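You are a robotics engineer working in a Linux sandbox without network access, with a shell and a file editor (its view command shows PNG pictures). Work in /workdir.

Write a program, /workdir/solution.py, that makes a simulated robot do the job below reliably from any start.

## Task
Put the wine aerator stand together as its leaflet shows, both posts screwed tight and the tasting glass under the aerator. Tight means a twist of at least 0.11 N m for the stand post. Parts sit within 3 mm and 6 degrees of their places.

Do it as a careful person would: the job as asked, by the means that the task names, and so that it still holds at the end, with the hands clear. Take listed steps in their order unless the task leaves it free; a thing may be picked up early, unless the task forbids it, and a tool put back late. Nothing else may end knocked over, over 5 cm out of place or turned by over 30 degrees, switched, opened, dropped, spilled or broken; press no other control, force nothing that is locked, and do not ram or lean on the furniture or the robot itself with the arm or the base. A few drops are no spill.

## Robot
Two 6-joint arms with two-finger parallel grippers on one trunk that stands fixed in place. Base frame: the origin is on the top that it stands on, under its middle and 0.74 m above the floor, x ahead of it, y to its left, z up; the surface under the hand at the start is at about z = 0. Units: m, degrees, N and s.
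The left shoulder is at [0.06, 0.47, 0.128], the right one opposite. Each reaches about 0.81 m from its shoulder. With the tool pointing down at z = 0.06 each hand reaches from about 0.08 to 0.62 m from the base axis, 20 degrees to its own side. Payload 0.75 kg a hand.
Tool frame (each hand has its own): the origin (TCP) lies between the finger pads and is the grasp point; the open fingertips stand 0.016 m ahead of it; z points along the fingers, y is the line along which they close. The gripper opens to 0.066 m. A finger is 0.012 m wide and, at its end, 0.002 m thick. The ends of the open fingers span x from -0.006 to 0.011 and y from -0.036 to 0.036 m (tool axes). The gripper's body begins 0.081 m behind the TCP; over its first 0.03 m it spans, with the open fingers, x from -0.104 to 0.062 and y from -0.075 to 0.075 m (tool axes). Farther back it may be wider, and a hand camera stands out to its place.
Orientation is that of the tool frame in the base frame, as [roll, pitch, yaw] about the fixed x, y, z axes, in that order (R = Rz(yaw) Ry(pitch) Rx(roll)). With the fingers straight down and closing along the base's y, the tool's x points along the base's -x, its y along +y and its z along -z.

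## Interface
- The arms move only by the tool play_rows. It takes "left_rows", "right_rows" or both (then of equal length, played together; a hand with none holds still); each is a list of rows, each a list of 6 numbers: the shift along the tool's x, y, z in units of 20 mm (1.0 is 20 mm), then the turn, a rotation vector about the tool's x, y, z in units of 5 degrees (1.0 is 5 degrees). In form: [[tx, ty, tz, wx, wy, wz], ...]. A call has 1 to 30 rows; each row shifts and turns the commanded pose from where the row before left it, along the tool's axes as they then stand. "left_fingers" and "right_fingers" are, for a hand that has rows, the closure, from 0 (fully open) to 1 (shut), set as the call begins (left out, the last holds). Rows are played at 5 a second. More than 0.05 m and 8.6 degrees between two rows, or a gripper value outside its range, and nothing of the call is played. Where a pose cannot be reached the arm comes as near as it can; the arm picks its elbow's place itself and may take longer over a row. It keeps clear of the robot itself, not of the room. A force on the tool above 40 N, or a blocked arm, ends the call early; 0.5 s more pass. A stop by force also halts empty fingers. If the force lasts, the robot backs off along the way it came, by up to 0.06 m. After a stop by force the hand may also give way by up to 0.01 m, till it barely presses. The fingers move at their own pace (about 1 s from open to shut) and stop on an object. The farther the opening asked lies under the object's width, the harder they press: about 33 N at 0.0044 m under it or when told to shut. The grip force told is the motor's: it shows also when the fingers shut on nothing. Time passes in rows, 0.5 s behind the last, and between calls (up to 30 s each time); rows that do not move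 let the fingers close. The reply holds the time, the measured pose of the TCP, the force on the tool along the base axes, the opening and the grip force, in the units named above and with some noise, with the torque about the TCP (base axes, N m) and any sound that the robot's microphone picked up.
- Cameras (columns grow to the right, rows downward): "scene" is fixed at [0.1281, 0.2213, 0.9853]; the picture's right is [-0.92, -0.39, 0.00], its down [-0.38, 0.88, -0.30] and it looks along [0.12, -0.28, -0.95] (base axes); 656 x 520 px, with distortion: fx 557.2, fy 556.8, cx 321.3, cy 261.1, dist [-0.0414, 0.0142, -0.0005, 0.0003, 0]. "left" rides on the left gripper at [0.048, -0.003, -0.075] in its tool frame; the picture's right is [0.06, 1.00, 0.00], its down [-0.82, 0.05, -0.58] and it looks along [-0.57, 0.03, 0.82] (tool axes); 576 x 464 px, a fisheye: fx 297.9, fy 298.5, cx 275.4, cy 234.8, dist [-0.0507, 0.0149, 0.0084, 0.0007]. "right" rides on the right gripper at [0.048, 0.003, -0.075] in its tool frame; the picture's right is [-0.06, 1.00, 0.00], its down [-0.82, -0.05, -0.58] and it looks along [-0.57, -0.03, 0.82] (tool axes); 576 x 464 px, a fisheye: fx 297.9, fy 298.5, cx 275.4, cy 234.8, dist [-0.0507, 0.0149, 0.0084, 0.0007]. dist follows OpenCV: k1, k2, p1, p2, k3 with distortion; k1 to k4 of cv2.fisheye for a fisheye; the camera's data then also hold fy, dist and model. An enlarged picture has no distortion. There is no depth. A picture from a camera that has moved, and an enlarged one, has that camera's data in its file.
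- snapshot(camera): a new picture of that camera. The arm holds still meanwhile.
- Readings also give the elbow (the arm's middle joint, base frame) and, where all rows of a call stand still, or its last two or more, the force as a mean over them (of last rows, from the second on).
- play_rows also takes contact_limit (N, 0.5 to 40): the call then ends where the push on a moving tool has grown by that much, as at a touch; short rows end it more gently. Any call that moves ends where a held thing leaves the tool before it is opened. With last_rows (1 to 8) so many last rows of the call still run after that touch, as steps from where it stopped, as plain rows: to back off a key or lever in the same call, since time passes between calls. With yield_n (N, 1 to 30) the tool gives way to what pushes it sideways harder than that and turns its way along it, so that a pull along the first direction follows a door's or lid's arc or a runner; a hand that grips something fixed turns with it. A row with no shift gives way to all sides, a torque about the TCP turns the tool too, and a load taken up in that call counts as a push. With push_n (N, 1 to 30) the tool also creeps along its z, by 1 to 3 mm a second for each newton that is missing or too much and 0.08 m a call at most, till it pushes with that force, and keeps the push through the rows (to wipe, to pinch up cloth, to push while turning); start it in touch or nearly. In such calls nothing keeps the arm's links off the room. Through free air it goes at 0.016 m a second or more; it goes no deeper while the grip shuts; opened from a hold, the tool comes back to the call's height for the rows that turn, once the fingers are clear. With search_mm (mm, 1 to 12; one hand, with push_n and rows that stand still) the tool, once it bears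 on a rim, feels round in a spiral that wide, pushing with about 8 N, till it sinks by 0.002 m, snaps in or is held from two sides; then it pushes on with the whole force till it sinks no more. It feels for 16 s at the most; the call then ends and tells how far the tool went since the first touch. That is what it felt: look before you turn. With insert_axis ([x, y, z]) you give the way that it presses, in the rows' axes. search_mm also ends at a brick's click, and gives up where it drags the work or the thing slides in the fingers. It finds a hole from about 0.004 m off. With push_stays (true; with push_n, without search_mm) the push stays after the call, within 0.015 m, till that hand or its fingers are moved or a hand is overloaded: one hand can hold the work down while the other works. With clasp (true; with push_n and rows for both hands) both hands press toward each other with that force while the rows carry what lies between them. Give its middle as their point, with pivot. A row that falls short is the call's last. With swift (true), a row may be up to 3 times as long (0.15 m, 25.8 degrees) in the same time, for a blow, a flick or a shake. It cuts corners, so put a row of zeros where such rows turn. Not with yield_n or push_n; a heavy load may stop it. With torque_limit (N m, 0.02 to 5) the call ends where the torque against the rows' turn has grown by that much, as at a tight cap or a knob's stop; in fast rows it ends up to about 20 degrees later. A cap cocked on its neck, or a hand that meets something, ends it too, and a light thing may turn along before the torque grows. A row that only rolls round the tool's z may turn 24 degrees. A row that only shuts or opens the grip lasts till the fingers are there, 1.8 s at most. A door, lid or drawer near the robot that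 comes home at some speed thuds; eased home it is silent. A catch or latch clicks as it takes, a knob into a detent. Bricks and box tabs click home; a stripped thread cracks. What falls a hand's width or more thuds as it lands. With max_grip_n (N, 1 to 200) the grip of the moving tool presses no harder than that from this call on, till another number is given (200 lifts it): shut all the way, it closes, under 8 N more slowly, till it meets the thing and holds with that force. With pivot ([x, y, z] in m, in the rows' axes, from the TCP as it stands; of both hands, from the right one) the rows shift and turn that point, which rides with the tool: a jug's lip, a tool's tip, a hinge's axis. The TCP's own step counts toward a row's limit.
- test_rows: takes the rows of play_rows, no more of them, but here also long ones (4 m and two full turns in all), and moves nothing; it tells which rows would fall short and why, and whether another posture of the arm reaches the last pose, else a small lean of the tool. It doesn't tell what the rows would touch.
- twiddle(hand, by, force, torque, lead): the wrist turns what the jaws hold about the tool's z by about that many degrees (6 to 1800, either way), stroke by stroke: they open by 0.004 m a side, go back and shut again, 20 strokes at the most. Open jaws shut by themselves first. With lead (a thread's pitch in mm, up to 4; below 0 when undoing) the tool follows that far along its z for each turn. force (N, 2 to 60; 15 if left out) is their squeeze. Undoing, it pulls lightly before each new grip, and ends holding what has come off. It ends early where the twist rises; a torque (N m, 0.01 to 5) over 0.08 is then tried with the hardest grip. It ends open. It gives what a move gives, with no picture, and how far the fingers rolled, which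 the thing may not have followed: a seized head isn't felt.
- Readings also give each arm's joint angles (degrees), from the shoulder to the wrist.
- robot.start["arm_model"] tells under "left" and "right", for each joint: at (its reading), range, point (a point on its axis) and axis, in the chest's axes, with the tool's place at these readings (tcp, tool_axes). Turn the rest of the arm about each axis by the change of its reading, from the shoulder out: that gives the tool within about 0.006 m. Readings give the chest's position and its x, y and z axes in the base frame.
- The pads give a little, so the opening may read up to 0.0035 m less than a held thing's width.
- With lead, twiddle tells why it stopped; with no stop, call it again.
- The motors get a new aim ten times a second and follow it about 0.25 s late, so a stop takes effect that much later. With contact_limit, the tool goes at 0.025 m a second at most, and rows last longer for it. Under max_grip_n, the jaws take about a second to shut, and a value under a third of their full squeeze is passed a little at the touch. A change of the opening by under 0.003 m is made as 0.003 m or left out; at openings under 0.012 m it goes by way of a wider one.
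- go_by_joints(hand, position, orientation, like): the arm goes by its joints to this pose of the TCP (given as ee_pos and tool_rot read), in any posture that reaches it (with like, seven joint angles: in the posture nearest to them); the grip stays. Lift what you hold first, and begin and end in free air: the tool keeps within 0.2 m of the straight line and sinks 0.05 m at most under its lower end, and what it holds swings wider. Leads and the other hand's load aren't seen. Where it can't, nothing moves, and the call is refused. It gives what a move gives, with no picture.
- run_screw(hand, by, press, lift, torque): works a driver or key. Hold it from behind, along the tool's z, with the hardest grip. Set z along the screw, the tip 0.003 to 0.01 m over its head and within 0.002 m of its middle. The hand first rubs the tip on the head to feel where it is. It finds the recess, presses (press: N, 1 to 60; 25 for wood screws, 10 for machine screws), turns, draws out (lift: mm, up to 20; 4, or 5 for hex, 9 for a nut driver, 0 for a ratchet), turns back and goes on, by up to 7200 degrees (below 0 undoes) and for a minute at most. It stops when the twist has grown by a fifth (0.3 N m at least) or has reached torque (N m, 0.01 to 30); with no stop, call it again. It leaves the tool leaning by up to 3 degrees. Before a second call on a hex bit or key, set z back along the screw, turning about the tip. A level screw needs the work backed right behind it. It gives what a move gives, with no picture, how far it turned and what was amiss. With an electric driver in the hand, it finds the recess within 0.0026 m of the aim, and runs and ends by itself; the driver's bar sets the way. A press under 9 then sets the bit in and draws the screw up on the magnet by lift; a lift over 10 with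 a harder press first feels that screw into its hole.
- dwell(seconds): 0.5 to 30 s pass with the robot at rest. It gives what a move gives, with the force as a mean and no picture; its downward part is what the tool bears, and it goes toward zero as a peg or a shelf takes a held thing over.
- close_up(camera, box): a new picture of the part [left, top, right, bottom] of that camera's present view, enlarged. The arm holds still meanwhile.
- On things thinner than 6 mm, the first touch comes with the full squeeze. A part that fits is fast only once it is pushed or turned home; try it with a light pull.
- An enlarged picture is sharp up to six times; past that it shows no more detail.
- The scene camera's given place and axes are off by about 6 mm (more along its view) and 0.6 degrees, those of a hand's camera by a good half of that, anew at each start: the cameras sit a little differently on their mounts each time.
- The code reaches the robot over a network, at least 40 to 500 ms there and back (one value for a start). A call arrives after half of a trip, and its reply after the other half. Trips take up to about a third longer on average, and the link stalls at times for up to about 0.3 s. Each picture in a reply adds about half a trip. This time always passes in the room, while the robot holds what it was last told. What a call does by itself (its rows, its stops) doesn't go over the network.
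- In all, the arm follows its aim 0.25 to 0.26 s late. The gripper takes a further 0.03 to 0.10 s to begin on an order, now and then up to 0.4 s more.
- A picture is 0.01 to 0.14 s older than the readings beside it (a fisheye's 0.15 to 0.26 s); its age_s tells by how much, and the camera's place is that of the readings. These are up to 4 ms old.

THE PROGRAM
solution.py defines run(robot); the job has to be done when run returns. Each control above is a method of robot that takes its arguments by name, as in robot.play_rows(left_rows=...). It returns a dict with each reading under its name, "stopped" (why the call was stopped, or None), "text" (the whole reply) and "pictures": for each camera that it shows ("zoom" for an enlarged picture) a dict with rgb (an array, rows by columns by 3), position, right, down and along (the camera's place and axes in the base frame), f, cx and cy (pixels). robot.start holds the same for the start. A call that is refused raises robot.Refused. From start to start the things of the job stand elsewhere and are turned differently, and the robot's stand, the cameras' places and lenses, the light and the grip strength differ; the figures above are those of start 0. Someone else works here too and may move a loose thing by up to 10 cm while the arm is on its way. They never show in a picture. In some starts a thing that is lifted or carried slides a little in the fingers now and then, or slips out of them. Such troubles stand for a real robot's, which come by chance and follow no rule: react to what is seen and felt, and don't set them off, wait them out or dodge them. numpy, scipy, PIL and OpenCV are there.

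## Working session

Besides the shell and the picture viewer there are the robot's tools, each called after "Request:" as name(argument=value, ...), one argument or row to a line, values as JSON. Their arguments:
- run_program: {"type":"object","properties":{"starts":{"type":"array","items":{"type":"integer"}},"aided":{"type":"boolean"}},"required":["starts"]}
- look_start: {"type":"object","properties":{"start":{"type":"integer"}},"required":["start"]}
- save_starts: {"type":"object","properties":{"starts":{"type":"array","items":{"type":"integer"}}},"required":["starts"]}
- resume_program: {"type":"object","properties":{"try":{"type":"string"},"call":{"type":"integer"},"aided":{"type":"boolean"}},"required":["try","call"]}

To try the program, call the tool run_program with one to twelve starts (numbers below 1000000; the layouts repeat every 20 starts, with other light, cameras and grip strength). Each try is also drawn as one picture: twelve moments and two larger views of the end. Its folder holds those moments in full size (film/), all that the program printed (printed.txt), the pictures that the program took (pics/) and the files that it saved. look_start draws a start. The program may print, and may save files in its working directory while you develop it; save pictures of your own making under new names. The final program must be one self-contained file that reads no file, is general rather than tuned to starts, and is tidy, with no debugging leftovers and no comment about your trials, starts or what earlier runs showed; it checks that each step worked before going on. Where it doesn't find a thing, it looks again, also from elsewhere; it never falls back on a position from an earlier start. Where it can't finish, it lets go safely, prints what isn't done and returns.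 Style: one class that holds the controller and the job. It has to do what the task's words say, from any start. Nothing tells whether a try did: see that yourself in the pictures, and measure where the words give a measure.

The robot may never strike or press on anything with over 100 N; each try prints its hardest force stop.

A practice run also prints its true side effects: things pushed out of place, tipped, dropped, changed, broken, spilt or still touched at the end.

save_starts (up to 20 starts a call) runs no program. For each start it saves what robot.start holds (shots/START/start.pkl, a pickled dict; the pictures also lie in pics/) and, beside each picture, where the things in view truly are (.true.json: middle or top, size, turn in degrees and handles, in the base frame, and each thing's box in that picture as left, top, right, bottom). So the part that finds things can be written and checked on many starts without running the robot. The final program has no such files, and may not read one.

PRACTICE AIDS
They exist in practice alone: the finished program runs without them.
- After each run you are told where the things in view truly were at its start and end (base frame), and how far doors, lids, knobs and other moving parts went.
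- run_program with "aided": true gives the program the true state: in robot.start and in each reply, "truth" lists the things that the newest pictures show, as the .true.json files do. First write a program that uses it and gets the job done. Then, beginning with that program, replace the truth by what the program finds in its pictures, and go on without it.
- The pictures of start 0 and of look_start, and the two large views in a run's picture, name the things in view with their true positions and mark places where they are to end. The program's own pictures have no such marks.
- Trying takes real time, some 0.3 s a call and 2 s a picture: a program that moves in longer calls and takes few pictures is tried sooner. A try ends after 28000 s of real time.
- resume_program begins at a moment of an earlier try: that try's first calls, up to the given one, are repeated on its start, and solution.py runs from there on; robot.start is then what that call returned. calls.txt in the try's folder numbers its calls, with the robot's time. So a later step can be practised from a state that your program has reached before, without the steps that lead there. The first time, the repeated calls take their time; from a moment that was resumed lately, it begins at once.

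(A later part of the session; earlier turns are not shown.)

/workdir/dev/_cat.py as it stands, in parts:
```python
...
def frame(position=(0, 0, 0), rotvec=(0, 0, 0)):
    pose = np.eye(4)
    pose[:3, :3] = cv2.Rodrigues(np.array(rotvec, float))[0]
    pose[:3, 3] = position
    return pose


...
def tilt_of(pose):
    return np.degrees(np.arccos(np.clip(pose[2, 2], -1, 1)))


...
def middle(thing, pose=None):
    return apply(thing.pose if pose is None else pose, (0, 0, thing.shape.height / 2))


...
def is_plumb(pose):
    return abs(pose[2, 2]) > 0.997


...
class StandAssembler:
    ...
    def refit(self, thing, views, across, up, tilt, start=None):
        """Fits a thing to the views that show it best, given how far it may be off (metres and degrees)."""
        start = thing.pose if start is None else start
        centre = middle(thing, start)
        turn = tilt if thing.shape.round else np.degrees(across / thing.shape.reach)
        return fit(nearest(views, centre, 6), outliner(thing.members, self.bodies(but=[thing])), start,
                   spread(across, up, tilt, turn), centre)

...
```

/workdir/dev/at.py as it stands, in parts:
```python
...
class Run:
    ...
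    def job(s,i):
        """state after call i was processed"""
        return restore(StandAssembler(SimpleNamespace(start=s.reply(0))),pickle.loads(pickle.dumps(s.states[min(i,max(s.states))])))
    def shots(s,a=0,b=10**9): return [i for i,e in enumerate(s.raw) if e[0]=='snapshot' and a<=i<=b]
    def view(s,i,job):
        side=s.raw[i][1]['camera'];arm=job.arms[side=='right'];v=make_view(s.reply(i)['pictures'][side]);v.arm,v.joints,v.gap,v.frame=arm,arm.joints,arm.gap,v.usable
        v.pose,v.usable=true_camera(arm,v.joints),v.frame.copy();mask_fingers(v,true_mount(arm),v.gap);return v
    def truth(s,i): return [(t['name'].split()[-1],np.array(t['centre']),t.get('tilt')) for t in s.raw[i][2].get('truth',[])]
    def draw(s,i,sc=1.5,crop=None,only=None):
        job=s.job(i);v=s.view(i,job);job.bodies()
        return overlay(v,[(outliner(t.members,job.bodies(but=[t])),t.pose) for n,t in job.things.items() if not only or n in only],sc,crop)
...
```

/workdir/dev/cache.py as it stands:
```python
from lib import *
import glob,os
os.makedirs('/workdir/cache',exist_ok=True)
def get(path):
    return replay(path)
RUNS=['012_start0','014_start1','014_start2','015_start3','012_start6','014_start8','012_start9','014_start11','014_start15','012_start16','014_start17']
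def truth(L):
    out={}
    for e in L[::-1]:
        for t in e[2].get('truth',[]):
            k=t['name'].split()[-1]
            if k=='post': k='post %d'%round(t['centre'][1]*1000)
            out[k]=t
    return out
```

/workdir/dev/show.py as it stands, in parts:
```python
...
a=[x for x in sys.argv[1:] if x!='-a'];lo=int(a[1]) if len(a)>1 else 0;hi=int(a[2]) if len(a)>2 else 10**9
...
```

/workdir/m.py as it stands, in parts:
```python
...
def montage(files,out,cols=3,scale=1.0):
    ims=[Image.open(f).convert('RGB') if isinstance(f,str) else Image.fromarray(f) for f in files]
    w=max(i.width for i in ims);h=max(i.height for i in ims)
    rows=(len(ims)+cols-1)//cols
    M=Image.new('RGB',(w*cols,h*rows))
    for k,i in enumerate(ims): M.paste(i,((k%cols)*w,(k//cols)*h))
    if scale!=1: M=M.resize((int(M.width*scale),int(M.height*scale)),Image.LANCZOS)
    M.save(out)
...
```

```bash
cd /workdir/dev; cat ed.py build.py logged.py main.py drops.py; echo ----; cat mock2.py; echo ----; cat at.py; echo ---; cat t25.py; echo ---; cat show.py
```

```text
"""from ed import rep; rep(file_prefix, old, new)"""
import glob
def rep(prefix,a,b,n=1):
    f=glob.glob(f'/workdir/src/{prefix}*.py')[0];s=open(f).read()
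    assert s.count(a)==n,(s.count(a),a)
    open(f,'w').write(s.replace(a,b))
def swap(prefix,start,end,new):
    """replace from start up to (not including) end"""
    f=glob.glob(f'/workdir/src/{prefix}*.py')[0];s=open(f).read()
    assert s.count(start)==1,(s.count(start),start)
    a=s.index(start);b=s.index(end,a+1) if end else len(s)
    open(f,'w').write(s[:a]+new+s[b:])
"""build.py [experiment.py]: src/*.py (+ logging wrapper + experiment) -> solution.py; without an experiment, the clean program"""
import sys,glob
src=''.join(open(f).read() for f in sorted(glob.glob('/workdir/src/*.py')))
if len(sys.argv)>1:
    src+='\n'+open('/workdir/dev/logged.py').read()+'\n'+open(sys.argv[1]).read()
else:
    src=''.join(l for l in src.splitlines(True) if not l.rstrip().endswith('# DBG'))
open('/workdir/solution.py','w').write(src)
compile(src,'solution.py','exec')
import pickle
np.set_printoptions(precision=2,suppress=True,linewidth=170)
class Logged:
    def __init__(s,robot):
        s.r=robot;s.start=robot.start;s.Refused=robot.Refused;s.note=None;s.n=0;s.job=None;s.add('start',{},robot.start)
    def add(s,n,k,r):
        r=dict(r);s.last=r;s.n+=1
        if 'truth' in r: s.truth=r['truth']
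        r['pictures']={c:dict(p,rgb=cv2.imencode('.png',p['rgb'],[cv2.IMWRITE_PNG_COMPRESSION,1])[1]) for c,p in r.get('pictures',{}).items()}
        with open('log.pkl','ab') as f: pickle.dump((n,k,r,s.note),f)
    def __getattr__(s,n):
        def f(**k):
            if s.job:
                with open('states.pkl','ab') as f: pickle.dump((s.n-1,state_of(s.job)),f)
            r=getattr(s.r,n)(**k); s.add(n,k,r); return r
        return f
def mm(d): return np.r_[d[:3]*1e3,np.degrees(d[3:])]
def from_truth(job,start):
    n=0
    for t in start['truth']:
        k=t['name'].split()[-1];c=t['centre']
        if k=='board': job.things[k]=make_thing(k,frame((c[0],c[1],0)))
        elif k=='post': n+=1;job.things[f'post {n}']=make_thing(k,frame((c[0],c[1],.01)))
        elif k in SHAPES: job.things[k]=make_thing(k,frame((c[0],c[1],t['foot_top_z'][0])))
def spy(job,p,w=.08):
    v=make_view(job.robot.start['pictures']['scene']);c=project(v,np.array(p));w=w*v.focal[0]/np.linalg.norm(v.pose[:3,3]-p)
    return job.robot.close_up(camera='scene',box=[int(c[0]-w*1.26),int(c[1]-w),int(c[0]+w*1.26),int(c[1]+w)])
def zoom(job,arm,p,w=.04):
    v=make_view(job.robot.start['pictures'][arm.side]);v.pose=true_camera(arm,arm.joints);c=project(v,np.array(p));w=w*v.focal[0]/np.linalg.norm(v.pose[:3,3]-p)
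    w=min(w,200);c=np.clip(c,(w*1.24+1,w+1),(575-w*1.24,463-w))
    return job.robot.close_up(camera=arm.side,box=[int(c[0]-w*1.24),int(c[1]-w),int(c[0]+w*1.24),int(c[1]+w)])
def state_of(job):
    name=lambda t:next((n for n,x in job.things.items() if x is t),None)
    return dict(things={n:(t.kind,t.pose) for n,t in job.things.items()},arms=[dict(vars(a),held=name(a.held)) for a in job.arms],
                rest={k:v for k,v in vars(job).items() if k not in('robot','arms','things','holders','trouble','seat','rng')},holders=[(next(k for k in SHAPES if SHAPES[k] is sh),p) for sh,p in job.holders])
def restore(job,st):
    job.things={n:make_thing(*v) for n,v in st['things'].items()};job.arms=[SimpleNamespace(**dict(a,held=job.things.get(a['held']))) for a in st['arms']]
    vars(job).update(st['rest']);job.holders=[(SHAPES[k],p) for k,p in st['holders']];return job
def run(robot):
    robot=Logged(robot);robot.job=StandAssembler(robot);robot.job.work()
    print(*[l[:110] for l in open("debug.txt") if "TROUBLE" in l][:6],sep="")
class Dropper(StandAssembler):
    def travel(s,arm,*goals):
        name=s.due()
        if arm.held and s.todo.get(name)=='drop':
            del s.todo[name]
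            way=route(arm,goals[0],s.obstacles(but=[arm.held]),[apply(arm.grip,surface_points(arm.held.shape))])
            fine=np.vstack([np.linspace(a,b,11)[1:] for a,b in zip([arm.joints,*way],way)]);k=int(s.rng.uniform(.15,.85)*len(fine))
            for p in [*fine[9:k:10],fine[k]]: s.follow(arm,[p],.025)
            s.bodies();s.say('DROP',name,middle(arm.held)*1e3);print('drop',name,(middle(arm.held)*1e3).round(),end='; ')
            s.set_gap(arm,opening_for(arm.held));s.set_gap(arm,0)
            raise RuntimeError('dropped on purpose')
        return super().travel(arm,*goals)
    def fetch(s,name):
        if s.todo.get(name)!='invert': return super().fetch(name)
        del s.todo[name];thing=s.things[name];keep=HALFWAY[name]
        ups=[grounded(thing.shape,p@frame(rotvec=(0,np.pi,0)),[s.things['board']]) for p in s.resting_places(thing) if tilt_of(p)<1]
        goal=min(ups,key=lambda p:np.linalg.norm(p[:2,3]-(.23,thing.pose[1,3])))
        HALFWAY[name]=(0,keep[1]);s.seat=lambda n:goal if n==name else StandAssembler.seat(s,n)
        try:
            for _ in range(4):
                super().fetch(name)
                arm=next((a for a in s.arms if a.held),None)
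                if arm: s.set_down(arm,[goal]);break
                if name not in s.things: break
        finally: del s.seat;HALFWAY[name]=keep
        print('inverted',name,end='; ')
        raise s.lose(name)
def run(robot):
    robot=Logged(robot);job=robot.job=Dropper(robot)
    rng=job.rng=np.random.default_rng(int(abs(sum(robot.start['left_ee_pos'])+sum(robot.start['left_ft_force']))*1e4))
    job.todo={rng.choice(['first post','second post']):'drop','dish':rng.choice(['drop','invert']),'strainer':rng.choice(['drop','drop','invert']),rng.choice(['bridge','aerator','aerator','glass']):'drop'}
    job.work()
----
"""mock2.py name:tilt ... : can the planner finish a part that fell at a random place with this tilt?"""
from mock import *
N=int(sys.argv[1]);verbose='-v' in sys.argv
for a in [x for x in sys.argv[2:] if x!='-v']:
    name,tilt=a.split(':');tilt=float(tilt);name=name.replace('_',' ');good=0;legs=[]
    for k in range(N):
        s=(7*k+3)%20;job=mock(s,1+k);rng=job.rng;job.first_stud=-POST_Y
        for n in SEATS:
            if n==name: break
            job.things[n].pose=job.seat(n);job.placed.append(n)
        th=job.things[name];a0,a1=th.pose[:3,3],job.seat(name)[:3,3]
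        for _ in range(999):
            p=a0+rng.uniform(0,1)*(a1-a0)+rng.normal(size=3)*.05
            P=grounded(th.shape,frame(p)@spun(rng.uniform(0,6.3))@frame(rotvec=(0,np.radians(tilt),0))@frame((0,0,-th.shape.height/2)),[job.things['board']])
            if room(P[None],surface_points(th.shape),[b for b in job.obstacles(but=[th]) if b[0] is not SHAPES['board'] and b[0] is not SHAPES['table']])[0]>.002: th.pose=P;break
        m=middle(th);t0=time.time()
        try:
            for _ in range(8):
                if name in job.placed or not (job.attempt(job.advance) or job.recover()): break
        except KeyboardInterrupt: pass
        good+=name in job.placed
        if verbose or name not in job.placed: print(f"   {s:2} {m} {time.time()-t0:.0f}s {'ok' if name in job.placed else 'FAIL'}",' | '.join(job.log)[:170],flush=True)
        else: legs.append(len(job.log))
    print(a,good,'/',N,legs,flush=True)
----
"""helpers to rebuild a job and its views at a logged call"""
from lib import *
exec(open('/workdir/dev/logged.py').read())
class Run:
    def __init__(s,run):
        s.raw=[];s.states={}
        with open(f'/workdir/runs/{run}/log.pkl','rb') as f:
            while True:
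                try: s.raw.append(pickle.load(f))
                except EOFError: break
        with open(f'/workdir/runs/{run}/states.pkl','rb') as f:
            while True:
                try: n,st=pickle.load(f);s.states[n]=st
                except EOFError: break
    def reply(s,i):
        r=dict(s.raw[i][2]);r['pictures']={c:dict(p,rgb=cv2.imdecode(p['rgb'],1)) for c,p in r['pictures'].items()};return r
    def job(s,i):
        """state after call i was processed"""
        return restore(StandAssembler(SimpleNamespace(start=s.reply(0))),pickle.loads(pickle.dumps(s.states[min(i,max(s.states))])))
    def shots(s,a=0,b=10**9): return [i for i,e in enumerate(s.raw) if e[0]=='snapshot' and a<=i<=b]
    def view(s,i,job):
        side=s.raw[i][1]['camera'];arm=job.arms[side=='right'];v=make_view(s.reply(i)['pictures'][side]);v.arm,v.joints,v.gap,v.frame=arm,arm.joints,arm.gap,v.usable
        v.pose,v.usable=true_camera(arm,v.joints),v.frame.copy();mask_fingers(v,true_mount(arm),v.gap);return v
    def truth(s,i): return [(t['name'].split()[-1],np.array(t['centre']),t.get('tilt')) for t in s.raw[i][2].get('truth',[])]
    def draw(s,i,sc=1.5,crop=None,only=None):
        job=s.job(i);v=s.view(i,job);job.bodies()
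        return overlay(v,[(outliner(t.members,job.bodies(but=[t])),t.pose) for n,t in job.things.items() if not only or n in only],sc,crop)
if __name__=='__main__':
    R=Run(sys.argv[1]);ims=[]
    for n in map(int,sys.argv[2:]):
        i=R.shots(0,n)[-1];ims.append(R.draw(i,1.3));print(i,[(k,c,t) for k,c,t in R.truth(i) if k in('post','base')])
    montage(ims,'/workdir/v/a.png',2,1)
---
"""t25.py thing run:call ... : overlays cropped on a thing, with the error against truth"""
from at import *
name=sys.argv[1];ims=[];Rs={}
for a in sys.argv[2:]:
    run,n=a.split(':');R=Rs.setdefault(run,None) or Run(run);Rs[run]=R
    i=R.shots(0,int(n))[-1];job=R.job(i);v=R.view(i,job);job.bodies();t=job.things[name]
    px=project(v,apply(t.pose,surface_points(t.shape)));c=(px.min(0)+px.max(0))/2;w=max((px.max(0)-px.min(0)).max()*.65,40)
    sc=200/w;im=overlay(v,[(outliner(t.members,job.bodies(but=[t])),t.pose)],sc)
    im=np.pad(im,((400,400),(400,400),(0,0)));x,y=np.int32(c*sc)+400;ims.append(im[y-200:y+200,x-200:x+200].copy())
    tr=R.truth(i);tb=[c for k,c,_ in tr if k=='base'];tg=[c for k,c,_ in tr if k==t.kind]
    if tb and tg: print(a,(middle(t)-middle(job.things['base'])-(0,0,.006)-(tg[0]-tb[0]))*1e3)
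montage(ims,'/workdir/v/a.png',3,1)
---
import sys,re
"""show.py run [from] [to] [-a]: compact debug log"""
a=[x for x in sys.argv[1:] if x!='-a'];lo=int(a[1]) if len(a)>1 else 0;hi=int(a[2]) if len(a)>2 else 10**9
for l in open(f'/workdir/runs/{a[0]}/debug.txt'):
    m=re.match(r'\[(\d+)\]',l)
    if m: n=int(m[1])
    if lo<=n<=hi and('-a' in sys.argv or re.search('PLAN|TROUBLE|wide|DONE',l)): print(re.sub(r'\s+',' ',l))
```

```bash
cd /workdir/dev; cat mock.py; echo ----; cat t18.py; echo ----; cat t9.py; echo ---; cat events.py; ls ../runs/024_start43 | head; ls ../runs/024_start43/pics | wc -l
```

```text
"""mock.py first step [noise]: kinematic dry run of the job on the layouts"""
from t11 import *
import traceback
class Mock(StandAssembler):
    log=None
    def say(s,*a):
        if a[0]=='PLAN': s.log.append(f"{a[1][:3]} {a[2]}{a[3]:.0f}"+('' if a[5] is True else f' via {a[5][0][:2]}/{a[5][1]:.0f}')+f' {a[4]-1.5:.1f}')
        if a[0]=='TROUBLE': s.log.append(f'!!{a[1]}');s.bad+=1
        if s.bad>2: raise KeyboardInterrupt
    def play(s,arm,rows,**o): return {'stopped':None}
    def follow(s,arm,path,stride,**o):
        fine=np.vstack([np.linspace(a,b,max(2,int(np.abs(a-b).max()/.02)+2)) for a,b in zip([arm.joints,*path],path)])
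        near=[t for t in s.things.values() if t is not arm.held and t is not s.target]
        bod=[(sh,t.pose@pl) for t in near for sh,pl in t.members if t.kind not in('board','base')]
        r=arm_room(arm,fine,bod,arm.gap).min()
        if r<.002 and s.target.kind!='strainer': s.log.append(f'(touch {r*1e3:.0f})')
        if not in_range(fine).all(): s.log.append(f'(range {np.degrees(fine[~in_range(fine)][-1]).round()})')
        arm.joints=np.array(path[-1])
    def set_gap(s,arm,gap,**o):
        arm.gap=gap or HOLDS[s.target.kind][0]-.0015
    def pick(s,arm,name,tool): s.target=s.things[name];super().pick(arm,name,tool)
    def screw(s,name): s.target=s.things[name];super().screw(name)
    def look(s,arm): return None
    def track(s,*a,**k): return True
    def track_stand(s,*a,**k): return True
    def track_held(s,arm,view):
        if s.noise and not getattr(arm.held,'slid',0):
            arm.held.slid=1;arm.grip=displaced(arm.grip,np.r_[s.rng.normal(size=3)*(.001,0,.001),0,s.rng.normal()*.025,0],PAD)
        s.bodies();return True
    def twist(s,arm,d,sink): arm.joints=arm.joints+np.radians([0,0,0,0,0,d]);return .1
    def stroke(s,arm,end,f): arm.joints=np.r_[arm.joints[:5],end];return True
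    def lower(s,arm,goal): s.slide(arm,goal)
    def take_stock(s): pass
    def look_again(s): s.things.update(s.all)
def mock(s,seed=0,move=()):
    w=world(s);job=Mock(SimpleNamespace(start=w.robot.start,Refused=OSError));job.things=w.things;job.all=dict(w.things);job.holders=[(t.shape,t.pose) for t in w.things.values() if t.kind in('post','bridge')];job.log=[];job.bad=0;job.target=None
    job.noise=seed>0;rng=job.rng=np.random.default_rng(seed*100+s)
    for arm in job.arms:
        if seed: arm.errors=rng.normal(size=(5,6))*ERROR_SIZES*[[.5],[.8],[.5],[0],[0]]
        arm.joints=job.own_side(arm,PARKED)
    for n in move:
        th=job.things[n]
        for _ in range(99):
            a=rng.uniform(0,6.3);P=grounded(th.shape,frame(np.r_[np.cos(a),np.sin(a),0]*rng.uniform(.04,.1))@th.pose,[job.things['board']])
            if abs(P[2,3]-th.pose[2,3])<.001 and room(P[None],surface_points(th.shape),[b for b in job.obstacles(but=[th]) if b[0] is not SHAPES['board'] and b[0] is not SHAPES['table']])[0]>.012: th.pose=P;break
    return job
if __name__=='__main__':
  import builtins
  seed=int(sys.argv[3]) if len(sys.argv)>3 else 0
  for s in (range(int(sys.argv[1]),20,int(sys.argv[2])) if ',' not in sys.argv[1] else map(int,sys.argv[1].strip(',').split(','))):
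    job=mock(s,seed,('dish','glass','aerator','strainer') if seed>=10 else ());t0=time.time()
    try:
        for _ in range(32):
            if not job.due() or not (job.attempt(job.advance) or job.recover()): break
        job.check_stand();job.recover()
    except KeyboardInterrupt: pass
    except Exception as e: job.log.append('CRASH '+traceback.format_exc()[-300:])
    print(f"{s:2} {time.time()-t0:.0f}s {'ok' if len(job.placed)==7 else 'FAIL'}",' | '.join(job.log),flush=True)
----
"""re-run track_stand / track_held on logged looks with the present code"""
from at import *
for run in sys.argv[1:]:
    R=Run(run);S={};H={};odd=[]
    for i in R.shots(40,720):
        st=R.states.get(i)
        if not st or 'base' not in st['things'] or i-1 not in R.states: continue
        job=R.job(i-1);job.surveys=1;v=R.view(i,job);arm=v.arm;log=[];job.say=lambda *a:log.append(a);job.locate(v)
        name=job.due()
        if not name: continue
        tr=R.truth(i)
        if np.linalg.norm(job.tool(arm)[:2,3]-job.things['base'].pose[:2,3])<.09:
            b0=job.things['base'].pose;ok=job.track_stand([v]);d=mm(difference(job.things['base'].pose,b0))
            S.setdefault(name+('+' if arm.held else ''),[]).append((log[0][1],log[0][2],np.hypot(*d[:2])))
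            if not ok or len(log)>1 or np.hypot(*d[:2])>2.5: odd.append(f'{i} stand {ok} {[(round(l[1],2),l[2]) for l in log]} {d[[0,1,5]]}')
        if arm.held:
            log.clear();g=arm.grip;ok=job.track_held(arm,v);l=log[0];m=middle(arm.held)
            cs=[c for k,c,t in tr if k==arm.held.kind];e=(min((c-m for c in cs),key=np.linalg.norm)*1e3).round() if cs else None
            H.setdefault(arm.held.kind,[]).append((l[1],l[3]*l[4]**.5/(l[1]*l[2]**.5+1e-9),l[2]))
            if not ok or len(log)>1 or H[arm.held.kind][-1][1]>1.15: odd.append(f'{i} held {arm.held.kind} {ok} {l[1]:.2f}/{l[2]} {l[3]:.2f}/{l[4]} {l[6][[0,2,4]]} true {e}')
    print(run,'stand',' '.join(f'{k[:3]}{k[-1]}:{np.min(x,0)[0]:.2f}/{np.min(x,0)[1]:.0f}/{np.max(x,0)[2]:.1f}' for k,x in S.items()))
    print('   held',' '.join(f'{k[:3]}:{np.min(x,0)[0]:.2f}/{np.min(x,0)[2]:.0f}/{np.max(x,0)[1]:.2f}' for k,x in H.items()))
    print('  ',*odd[:8],sep='\n     ')
----
from cache import *
for r in RUNS[int(sys.argv[1])::2]:
    job,views,L=get('/workdir/runs/'+r);job.holders=[];views=views[:12];B=job.things['board'].pose;T=truth(L)
    A=B@inverse(frame((*T['board']['centre'][:2],0)));t0=time.time()
    d=job.identify(views);out=[]
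    for n,th in job.things.items():
        if n=='board':continue
        cs=[apply(A,t['centre']) for m,t in T.items() if m.startswith(th.kind)] or [apply(A,np.add(T['base']['centre'],(-.04,-.17,0)))]
        e=min(np.linalg.norm((middle(th)-c)[:2]) for c in cs)
        out.append(f"{th.kind[:3]} {job.refit(th,views,.0003,.0003,.1).score:.2f} e{e*1e3:.0f}"+(f" t{tilt_of(th.pose):.0f}" if tilt_of(th.pose)>.1 else ''))
    print(r[9:],f'{time.time()-t0:.0f}s',' | '.join(out),{n:[(round(x.score,2),round(tilt_of(x.pose)),middle(make_thing(n.split()[-1],x.pose)).round(3)) for x in f[:3]] for n,f in d.items()})
---
"""events.py runs...: slides (truth vs tool), drops, moved things, from aided logs"""
from at import *
np.set_printoptions(precision=0)
KEY={'dish':'dish','glass':'glass','bridge':'bridge','aerator':'aerator','strainer':'strainer','post':'post','base':'base'}
for run in sys.argv[1:]:
    R=Run(run);last={};out=[];prev=None;touched=set()
    for i,e in enumerate(R.raw):
        st=R.states.get(i) or R.states[max(R.states)]
        held=[(a['side'],a['held']) for a in st['arms'] if a['held']]
        for _,n in held: touched.add(n.split()[-1])
        if e[2].get('stopped'): out.append(f"[{i}] STOP {held} {e[2]['stopped'][11:60]} z={e[2][[k for k in e[1] if k.endswith('rows')][0][:-5]+'_ee_pos'][2]:.3f}")
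        if e[2].get('sound') or 'microphone' in e[2].get('text','') : out.append(f"[{i}] SOUND {e[2].get('sound')}")
        if e[0]!='snapshot' and i: continue
        for k,c,t in R.truth(i):
            if k in KEY and k!='post':
                if k in last and k not in touched and np.linalg.norm(c-last[k][1])>.012: out.append(f'[{last[k][0]}-{i}] MOVED {k} {(c-last[k][1])*1e3}')
                last[k]=i,c
                if not any(n.endswith(k) for _,n in held): touched.discard(k)
        if held and i:
            job=R.job(i);a=job.arms[held[0][0]=='right'];m=middle(a.held,job.tool(a)@a.grip)
            cs=[c for k,c,t in R.truth(i) if k==a.held.kind]
            if cs:
                d=min((c-m for c in cs),key=np.linalg.norm)*1e3
                if prev is None or prev[0]!=held or np.linalg.norm(d-prev[1])>4:
                    if abs(d[2])>4: out.append(f'[{i}] OFF {held} {d}')
                prev=held,d
        else: prev=None
    print(run,*out[:14],sep='\n   ')
calls.txt
debug.txt
film
film.png
log.pkl
pics
printed.txt
solution.py
states.pkl
412
```

```bash
cd /workdir/dev; for r in 43 45 57; do echo == $r; cat ../runs/024_start$r/printed.txt | head -5; python3 show.py 024_start$r | cut -c1-130 | head -40; done; python3 events.py 024_start57 024_start45 2>&1 | cut -c1-170
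```

```text
== 43
drop first post [389. 215. 138.]; Not done: second post, dish, glass, bridge, aerator, strainer (no hand can take the second post to its place).
[39] PLAN first post L 20.0 1.61 True 
[56] TROUBLE dropped on purpose 
[98] PLAN first post L 0.0 inf (array([0.39, 0.14, 0.02]), np.float64(89.90867911535173)) 
[98] TROUBLE no hand can take the first post to its place 
[138] PLAN first post L 0.0 inf (array([0.39, 0.14, 0.02]), np.float64(89.8794306165176)) 
[138] TROUBLE no hand can take the first post to its place 
[178] PLAN first post L 0.0 inf (array([0.39, 0.14, 0.02]), np.float64(89.31956117322942)) 
[178] TROUBLE no hand can take the first post to its place 
[218] PLAN first post L 0.0 inf (array([0.39, 0.14, 0.02]), np.float64(89.49196683289061)) 
[218] TROUBLE no hand can take the first post to its place 
[255] PLAN first post L 0.0 inf (array([0.39, 0.14, 0.02]), np.float64(89.7934458654515)) 
[255] TROUBLE no hand can take the first post to its place 
[295] PLAN first post L 0.0 inf (array([0.39, 0.14, 0.02]), np.float64(89.7872209284457)) 
[295] TROUBLE no hand can take the first post to its place 
[332] PLAN first post L 0.0 inf (array([0.39, 0.14, 0.02]), np.float64(89.6533827821634)) 
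[332] TROUBLE no hand can take the first post to its place 
[369] PLAN first post L 0.0 inf (array([0.39, 0.14, 0.02]), np.float64(89.89972771981502)) 
[369] TROUBLE no hand can take the first post to its place 
[409] PLAN first post L 20.0 3.64 True 
[566] PLAN second post L 0.0 1.5 True 
[572] TROUBLE the second post is not where it should be 
[610] PLAN second post L 0.0 inf (array([0.39, 0.14, 0.02]), np.float64(89.74379961921574)) 
[610] TROUBLE no hand can take the second post to its place 
[647] PLAN second post L 0.0 inf (array([0.39, 0.14, 0.02]), np.float64(89.95673087423006)) 
[647] TROUBLE no hand can take the second post to its place 
[684] PLAN second post L 0.0 inf (array([0.39, 0.14, 0.02]), np.float64(89.9708186122589)) 
[684] TROUBLE no hand can take the second post to its place 
[724] PLAN second post L 0.0 inf (array([0.39, 0.14, 0.02]), np.float64(89.59708838748205)) 
[724] TROUBLE no hand can take the second post to its place 
[765] PLAN second post L 0.0 inf (array([0.39, 0.14, 0.02]), np.float64(89.4311134088256)) 
[765] TROUBLE no hand can take the second post to its place 
== 45
drop second post [375.  97. 129.]; drop dish [351.  42. 239.]; Not done: glass, bridge, aerator, strainer (the left arm cannot reach far enough).
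[39] PLAN first post L 20.0 1.62 True 
[205] PLAN second post L 0.0 1.5 True 
[220] TROUBLE dropped on purpose 
[231] TROUBLE the left arm was stopped: stopped in row 3 (left hand): the force on the tool passed its limit at 44 N (the readings
[241] TROUBLE the left arm was stopped: stopped in row 3 (left hand): the force on the tool passed its limit at 52 N (the readings
[250] PLAN second post L 0.0 1.5 True 
[254] TROUBLE the second post is not where it should be 
[295] PLAN second post L 70.0 3.2 True 
[447] PLAN dish L 0.0 2.34 True 
[463] TROUBLE dropped on purpose 
[525] TROUBLE the dish is nowhere to be seen 
[566] PLAN dish R 0.0 3.48 True 
[570] TROUBLE the dish is not where it should be 
[633] TROUBLE the dish is nowhere to be seen 
[693] TROUBLE the dish is nowhere to be seen 
[756] TROUBLE the dish is nowhere to be seen 
[794] PLAN dish R 0.0 5.64 True 
[808] TROUBLE the dish is not where it should be 
[868] TROUBLE the dish is nowhere to be seen 
[909] PLAN dish L 20.0 5.71 (array([0.24, 0.27, 0.01]), np.float64(0.0)) 
[942] PLAN dish L 0.0 3.04 True 
[952] TROUBLE the dish cannot be made out in the fingers 
[974] PLAN dish L 0.0 4.33 True 
[989] TROUBLE the dish cannot be made out in the fingers 
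[1010] PLAN dish L 0.0 4.33 True 
[1054] PLAN glass L 0.0 1.8 True 
[1132] TROUBLE the glass cannot be made out in the fingers 
[1154] PLAN glass L 0.0 1.81 True 
[1190] TROUBLE the left arm cannot reach far enough 
[1211] PLAN glass L 0.0 2.5 True 
[1315] TROUBLE the left arm was stopped: stopped in row 2 (left hand): the force on the tool passed its limit at 40 N (the reading
[1337] PLAN glass L 0.0 2.52 True 
[1377] TROUBLE the left arm cannot reach far enough 
[1396] PLAN glass L 0.0 3.18 True 
[1454] TROUBLE the glass cannot be made out in the fingers 
[1478] PLAN glass L 0.0 4.29 True 
[1531] TROUBLE the left arm cannot reach far enough 
== 57
drop second post [367. 104. 128.]; inverted dish; drop glass [320.  27. 276.]; inverted strainer; The stand is put together.
[39] PLAN first post L 20.0 1.57 True 
[187] PLAN second post L 0.0 1.5 True 
[205] TROUBLE dropped on purpose 
[215] TROUBLE the left arm was stopped: stopped in row 4 (left hand): the force on the tool passed its limit at 49 N (the readings
[226] TROUBLE the left arm was stopped: stopped in row 3 (left hand): the force on the tool passed its limit at 48 N (the readings
[235] PLAN second post L 0.0 1.5 True 
[240] TROUBLE the second post is not where it should be 
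[281] PLAN second post L 40.0 2.6 True 
[423] PLAN dish L 40.0 5.26 (array([ 0.44, -0.06, 0.04]), np.float64(90.0)) 
[457] TROUBLE the dish is not where it should be 
[499] PLAN dish L 40.0 4.64 (array([0.32, 0.22, 0.01]), np.float64(0.0)) 
[528] PLAN dish L 0.0 2.34 True 
[610] stand wide 0.51 258 [ -5.78 -10.27 0. -0. -0. 6.01] 
[634] stand wide 0.51 257 [-0.03 -9.63 0. -0. -0. 2.38] 
[634] TROUBLE the left arm cannot reach far enough 
[657] PLAN dish L 0.0 2.95 True 
[690] PLAN glass L 50.0 3.62 True 
[708] TROUBLE dropped on purpose 
[751] PLAN glass R 10.0 3.27 (array([ 0.34, -0.32, 0.01]), np.float64(0.0)) 
[780] PLAN glass R 0.0 1.71 True 
[818] PLAN bridge R 10.0 1.57 True 
[857] PLAN aerator R 20.0 1.79 True 
[899] PLAN strainer R 40.0 4.72 (array([ 0.22, -0.3 , 0.04]), np.float64(90.0)) 
[932] TROUBLE the strainer is not where it should be 
[973] PLAN strainer R 10.0 2.27 True 
024_start57
   [209] OFF [('left', 'second post')] [  1.   0. -45.]
   [212] OFF [('left', 'second post')] [  3.  -4. -46.]
   [214] STOP [('left', 'second post')] row 4 (left hand): the force on the tool passed i z=0.163
   [222] OFF [('left', 'second post')] [  3.   8. -26.]
   [225] STOP [('left', 'second post')] row 3 (left hand): the force on the tool passed i z=0.163
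024_start45
   [224] OFF [('left', 'second post')] [-10.   3. -49.]
   [227] OFF [('left', 'second post')] [-15.  -1. -35.]
   [230] STOP [('left', 'second post')] row 3 (left hand): the force on the tool passed i z=0.166
   [235] OFF [('left', 'second post')] [ -2.  -7. -35.]
   [240] STOP [('left', 'second post')] row 3 (left hand): the force on the tool passed i z=0.167
   [1128] OFF [('left', 'glass')] [-8.  1. 45.]
   [1189] OFF [('left', 'glass')] [-9.  5. 34.]
   [1194] OFF [('left', 'glass')] [-10.   6.  42.]
   [1198] OFF [('left', 'glass')] [-9. -2. 41.]
   [1314] STOP [('left', 'glass')] row 2 (left hand): the force on the tool passed i z=0.058
   [1373] OFF [('left', 'glass')] [-6. -1. 51.]
   [1376] OFF [('left', 'glass')] [-9.  5. 49.]
   [1383] OFF [('left', 'glass')] [-10.  -2.  49.]
   [1437] OFF [('left', 'glass')] [-4. -4. 53.]
```

```bash
cd /workdir/dev; export OMP_NUM_THREADS=1; python3 show.py 024_start45 1054 1135 -a | grep -v "line\|lower" | cut -c1-150 | head -50; python3 - <<'E'
from at import *
R=Run('024_start45');ims=[]
for n in (1075,1100,1116,1128):
    i=R.shots(0,n)[-1];ims.append(R.draw(i,1.0,only=['glass','dish']));print(i,[(k,c.round(3),t) for k,c,t in R.truth(i) if k in('glass','dish')],middle(R.job(i).things['glass']).round(3))
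montage(ims,'/workdir/v/a.png',2,1)
E
```

```text
[1054] stand 0.49 313 [-0.03 0.03 0. 0. -0. 0.05] 
[1054] track dish 0.38 144 [-0.12 0.15 -0.2 0.19 0.06 -0. ] 
[1054] SEAT dish [-0.03 -0.59 -2.19] 0.5 -70.12 
[1054] SEAT glass [-42.76 175.86 -14.25] 0.0 1.06 
[1054] PLAN glass L 0.0 1.8 True 
[1060] track glass 0.45 154 [ 0.39 0.22 -0.33 0. 0. 0. ] 
[1069] at grasp [-0.59 0.38 0.32 0.11 -0.07 -0.08] 
[1070] gap 0.0547 
[1073] held 0.51 105 0.53 106 [ 1.22 -0.01 -0.57 0.12 0.63 -0.01] [ 1.51 -0.01 -0.68 0.13 0.81 -0.01] 
[1078] stand 0.47 618 [-0.04 -0.02 0. 0. -0. 0.03] 
[1078] held 0.58 106 0.58 106 [-0.6 -0.07 0.23 0.04 -0.35 0. ] [-0.65 -0.08 0.25 0.04 -0.39 0. ] 
[1081] stand 0.48 528 [-0.02 0.02 0. -0. 0. -0.02] 
[1081] held 0.56 105 0.56 105 [ 0.12 -0.04 -0.07 0.04 0.05 0. ] [ 0.14 -0.04 -0.07 0.04 0.06 0. ] 
[1089] stand 0.48 519 [ 0. 0.05 0. -0. 0. -0.04] 
[1089] held 0.53 115 0.53 115 [ 0.42 -0.14 -0.18 0.2 0.58 -0. ] [ 0.44 -0.13 -0.19 0.2 0.59 -0. ] 
[1089] SEAT glass [ 0.7 -1.37 12.35] 0.24 -15.23 
[1092] stand 0.48 519 [ 0. 0.01 0. 0. -0. 0.01] 
[1092] held 0.52 117 0.52 117 [ 0.1 -0.12 -0.03 0.13 0.18 -0. ] [ 0.11 -0.11 -0.03 0.13 0.18 -0. ] 
[1112] stand 0.44 493 [-0.02 0.01 0. 0. -0. 0.01] 
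[1112] held 0.36 121 0.47 115 [-1.42 0.36 -3.95 0.01 0.2 -0.01] [-1.04 0.2 -5.81 0.04 -0.23 -0.01] 
[1112] SEAT glass [ 1.86 -3.89 11.67] 1.32 -15.24 
[1115] stand 0.45 495 [-0.03 -0.04 0. 0. -0. 0.04] 
[1115] held 0.49 114 0.5 113 [ 2.08 -0.13 -1. 0.14 0.84 0. ] [ 2.3 -0.16 -1.09 0.17 0.96 -0. ] 
[1129] stand 0.37 398 [ 0.02 0. 0. 0. -0. 0.01] 
[1129] held 0.13 89 0.23 108 [ 2.92 0.22 0.87 -0.33 -3.15 -0.01] [ 3.94 0.46 20.73 -0.45 1.4 0.02] 
[1129] SEAT glass [ -1.41 1.32 -21.38] 1.18 -15.01 
[1132] stand 0.38 513 [-0.03 -0. 0. 0. -0. 0.01] 
[1132] held 0.14 105 0.2 144 [-0.27 -0.07 -0.51 -0.25 -1.68 -0.03] [ 5.57 0.63 13.42 -0.42 5.42 0.08] 
[1132] held 0.2 144 0.22 153 [ 5.57 0.63 13.42 -0.42 5.42 0.08] [ 6.47 0.73 19.63 -0.31 8.28 -0.04] 
[1132] TROUBLE the glass cannot be made out in the fingers 
[1133] SEAT glass [-1.25 -0.63 18.48] 0.15 -15.19 
1072 [('dish', array([ 0.32, -0.  ,  0.03]), 180), ('glass', array([0.28, 0.18, 0.08]), 0)] [0.29 0.17 0.08]
1091 [('dish', array([ 0.32, -0.  ,  0.03]), 180), ('glass', array([ 0.32, -0.  ,  0.07]), 0)] [ 0.33 -0.01  0.07]
1114 [('dish', array([ 0.32, -0.  ,  0.03]), 180), ('glass', array([ 0.32, -0.  ,  0.07]), 0)] [ 0.33 -0.01  0.07]
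1128 [('dish', array([ 0.32, -0.  ,  0.03]), 180), ('glass', array([ 0.32, -0.  ,  0.09]), 3)] [ 0.33 -0.    0.04]
```

View /workdir/v/a.png

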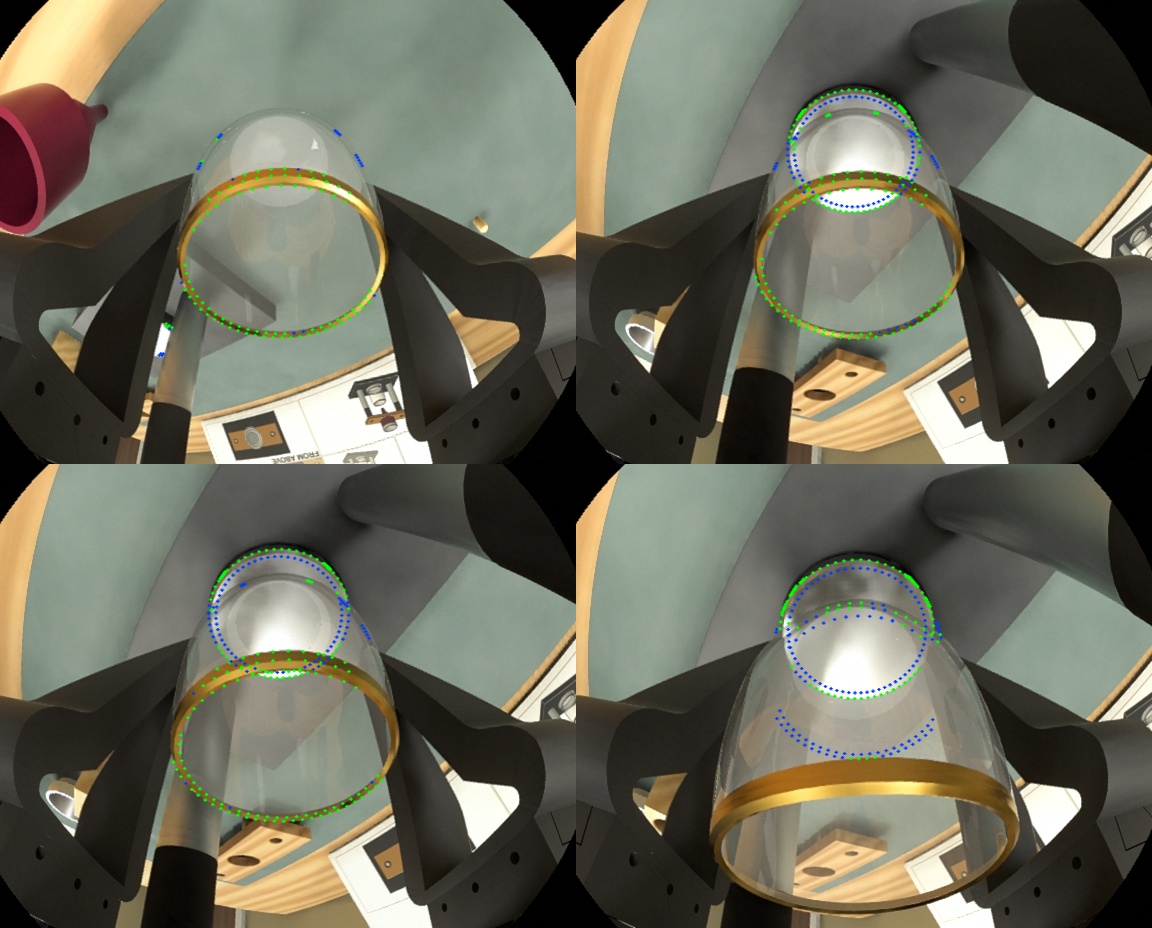

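```bash
cd /workdir/dev; export OMP_NUM_THREADS=1; cat ../runs/02[234]_*/debug.txt | awk '$2=="track"{print $3,$4,$5}' | python3 -c "
import sys,numpy as np,collections
d=collections.defaultdict(list)
for l in sys.stdin:
    k,s,c=l.split();d[k].append((float(s),int(c)))
for k,v in d.items():
    v=np.array(v);print(k,len(v),'count pct',np.percentile(v[:,1],[0,1,5,20,50]),'score',np.percentile(v[:,0],[0,1,5,20,50]).round(2))
"
cat > t27.py <<'E'
"""upright vs flipped dish scores at the single looks"""
from at import *
import re,glob,os
for run in sorted(os.path.basename(p) for p in glob.glob('/workdir/runs/02[34]_*'))[int(sys.argv[1])::2]:
    R=Run(run);out=[]
    for l in open(f'/workdir/runs/{run}/debug.txt'):
        m=re.match(r'\[(\d+)\] track dish',l)
        if not m: continue
        i=int(m[1])-1
        if R.raw[i][0]!='snapshot' or R.raw[i-2][0]=='snapshot': continue
        job=R.job(i)
        if 'dish' not in job.things or 'dish' in job.placed[:-1] or 'glass' in job.placed: continue
        t=job.things['dish'];v=R.view(i,job);tr=[x for x in R.truth(i) if x[0]=='dish']
        P=t.pose;F=P@frame((0,0,t.shape.height),(0,np.pi,0))
        if tilt_of(P)>90:P,F=F,P
        a,b=(job.refit(t,[v],.002,.0005,0 if is_plumb(P) else 2,x) for x in (P,F))
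        out.append(f"{i} t{tr[0][2] if tr else None}: {a.score:.2f}/{b.score:.2f}={a.score/(b.score+1e-9):.2f}")
    print(run,' | '.join(out),flush=True)
E
python3 t27.py 0 > /tmp/a0 & python3 t27.py 1 > /tmp/a1; wait; cat /tmp/a0 /tmp/a1
```

```text
aerator 283 count pct [ 42.    45.82  53.2  118.   200.  ] score [0.21 0.24 0.31 0.44 0.56]
bridge 270 count pct [ 32.    33.69  44.45  72.8  194.  ] score [0.4  0.43 0.5  0.56 0.62]
base 32 count pct [1712.   1748.27 1836.7  1887.4  1936.  ] score [0.43 0.43 0.45 0.51 0.54]
post 683 count pct [220. 220. 220. 221. 224.] score [0.02 0.38 0.45 0.52 0.6 ]
dish 208 count pct [ 14.   64.  128.  163.  171.5] score [0.   0.22 0.37 0.52 0.59]
block 102 count pct [273.   275.31 582.5  693.2  756.  ] score [0.48 0.52 0.63 0.65 0.72]
strainer 194 count pct [154. 184. 187. 189. 517.] score [0.08 0.2  0.47 0.54 0.59]
glass 209 count pct [124.  136.8 154.  154.  456. ] score [0.04 0.21 0.32 0.37 0.42]
023_start20 358 t0: 0.66/0.63=1.05 | 408 t0: 0.74/0.73=1.01
023_start23 352 t0: 0.66/0.64=1.03 | 417 t0: 0.72/0.71=1.01
023_start28 311 t20: 0.58/0.51=1.14 | 352 t0: 0.66/0.67=0.99
023_start31 307 t0: 0.50/0.53=0.95 | 344 t0: 0.63/0.65=0.97
023_start33 296 t0: 0.53/0.49=1.08 | 352 t0: 0.66/0.64=1.02
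023_start36 371 t0: 0.55/0.54=1.02 | 401 t0: 0.63/0.63=1.00
024_start42 376 t0: 0.59/0.63=0.94 | 400 t90: 0.58/0.67=0.87 | 407 t90: 0.32/0.49=0.66 | 479 t180: 0.32/0.52=0.61 | 505 t90: 0.56/0.33=1.66 | 511 t90: 0.65/0.59=1.11 | 536 t0: 0.53/0.59=0.90 | 541 t0: 0.60/0.59=1.01 | 573 t0: 0.71/0.70=1.00
024_start45 451 t0: 0.64/0.60=1.07 | 797 t154: 0.35/0.50=0.70 | 912 t154: 0.40/0.58=0.68 | 941 t180: 0.32/0.41=0.78 | 945 t180: 0.35/0.53=0.66 | 971 t180: 0.35/0.52=0.66 | 977 t180: 0.34/0.49=0.69 | 1007 t180: 0.36/0.53=0.68 | 1013 t180: 0.34/0.50=0.68 | 1053 t180: 0.38/0.63=0.59
024_start47 365 t0: 0.53/0.49=1.09 | 465 t0: 0.50/0.46=1.09 | 498 t0: 0.63/0.63=1.00
024_start54 380 t0: 0.60/0.55=1.09 | 436 t0: 0.59/0.53=1.10 | 475 t0: 0.69/0.69=1.00
023_start21 324 t0: 0.71/0.61=1.15 | 355 t0: 0.75/0.76=0.98
023_start24 306 t0: 0.51/0.42=1.20 | 337 t0: 0.52/0.52=1.00 | 342 t0: 0.58/0.56=1.05 | 382 t0: 0.68/0.70=0.98
023_start29 301 t19: 0.77/0.79=0.97 | 332 t0: 0.73/0.74=0.98 | 336 t0: 0.67/0.64=1.05 | 377 t0: 0.77/0.73=1.05
023_start32 317 t0: 0.53/0.53=1.00 | 347 t0: 0.57/0.51=1.11 | 351 t0: 0.60/0.54=1.12 | 383 t0: 0.74/0.73=1.00
023_start35 305 t0: 0.67/0.62=1.07 | 344 t0: 0.72/0.70=1.04
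023_start39 317 t0: 0.55/0.58=0.95 | 349 t0: 0.54/0.58=0.94 | 357 t0: 0.52/0.56=0.93 | 400 t0: 0.60/0.67=0.90
024_start43 
024_start46 400 t0: 0.57/0.52=1.10 | 429 t90: 0.57/0.47=1.21 | 436 t90: 0.69/0.36=1.92 | 512 t180: 0.27/0.61=0.44 | 541 t90: 0.69/0.36=1.94 | 547 t90: 0.49/0.42=1.18 | 572 t0: 0.58/0.50=1.16 | 577 t0: 0.65/0.59=1.11 | 616 t0: 0.75/0.73=1.03
024_start50 394 t0: 0.53/0.54=0.98 | 454 t0: 0.56/0.54=1.02 | 517 t0: 0.56/0.61=0.91 | 547 t0: 0.60/0.64=0.95 | 551 t0: 0.65/0.57=1.15 | 583 t0: 0.73/0.71=1.03
024_start57 428 t0: 0.58/0.58=1.00 | 503 t90: 0.69/0.62=1.11 | 527 t0: 0.64/0.65=0.98 | 531 t0: 0.64/0.61=1.06 | 654 t0: 0.76/0.74=1.02 | 660 t0: 0.62/0.59=1.05 | 689 t0: 0.73/0.68=1.07
```

```bash
cd /workdir/dev; export OMP_NUM_THREADS=1; sed -i 's|out.append(f"{i} t{tr\[0\]\[2\] if tr else None}: .*|out.append(f"t{tr[0][2] if tr else None}: {a.score*a.count**.5/(b.score*b.count**.5+1e-9):.2f}"+("*" if tilt_of(t.pose)>90 else ""))|' t27.py; python3 t27.py 0 > /tmp/a0 & python3 t27.py 1 > /tmp/a1; wait; cat /tmp/a0 /tmp/a1
```

```text
023_start20 t0: 1.33 | t0: 1.29
023_start23 t0: 1.33 | t0: 1.30
023_start28 t20: 1.45 | t0: 1.26
023_start31 t0: 1.20 | t0: 1.28
023_start33 t0: 1.37 | t0: 1.29
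023_start36 t0: 1.30 | t0: 1.27
024_start42 t0: 1.20 | t90: 0.69* | t90: 0.84* | t180: 0.78* | t90: 1.30 | t90: 1.42 | t0: 1.14 | t0: 1.29 | t0: 1.28
024_start45 t0: 1.37 | t154: 0.84 | t154: 0.86 | t180: 0.99 | t180: 0.84 | t180: 0.85 | t180: 0.87 | t180: 0.87 | t180: 0.86 | t180: 0.80
024_start47 t0: 1.38 | t0: 1.38 | t0: 1.27
024_start54 t0: 1.39 | t0: 1.40 | t0: 1.27
023_start21 t0: 1.46 | t0: 1.33
023_start24 t0: 1.51 | t0: 1.26 | t0: 1.34 | t0: 1.25
023_start29 t19: 1.37 | t0: 1.39 | t0: 1.34 | t0: 1.35
023_start32 t0: 1.27 | t0: 1.39 | t0: 1.42 | t0: 1.28
023_start35 t0: 1.36 | t0: 1.32
023_start39 t0: 1.22 | t0: 1.20 | t0: 1.20 | t0: 1.19
024_start43 
024_start46 t0: 1.37 | t90: 1.52 | t90: 1.36 | t180: 0.61* | t90: 1.37 | t90: 1.47 | t0: 1.46 | t0: 1.41 | t0: 1.31
024_start50 t0: 1.23 | t0: 1.29 | t0: 1.16 | t0: 1.20 | t0: 1.46 | t0: 1.32
024_start57 t0: 1.27 | t90: 1.42 | t0: 1.25 | t0: 1.34 | t0: 1.37 | t0: 1.33 | t0: 1.39
```

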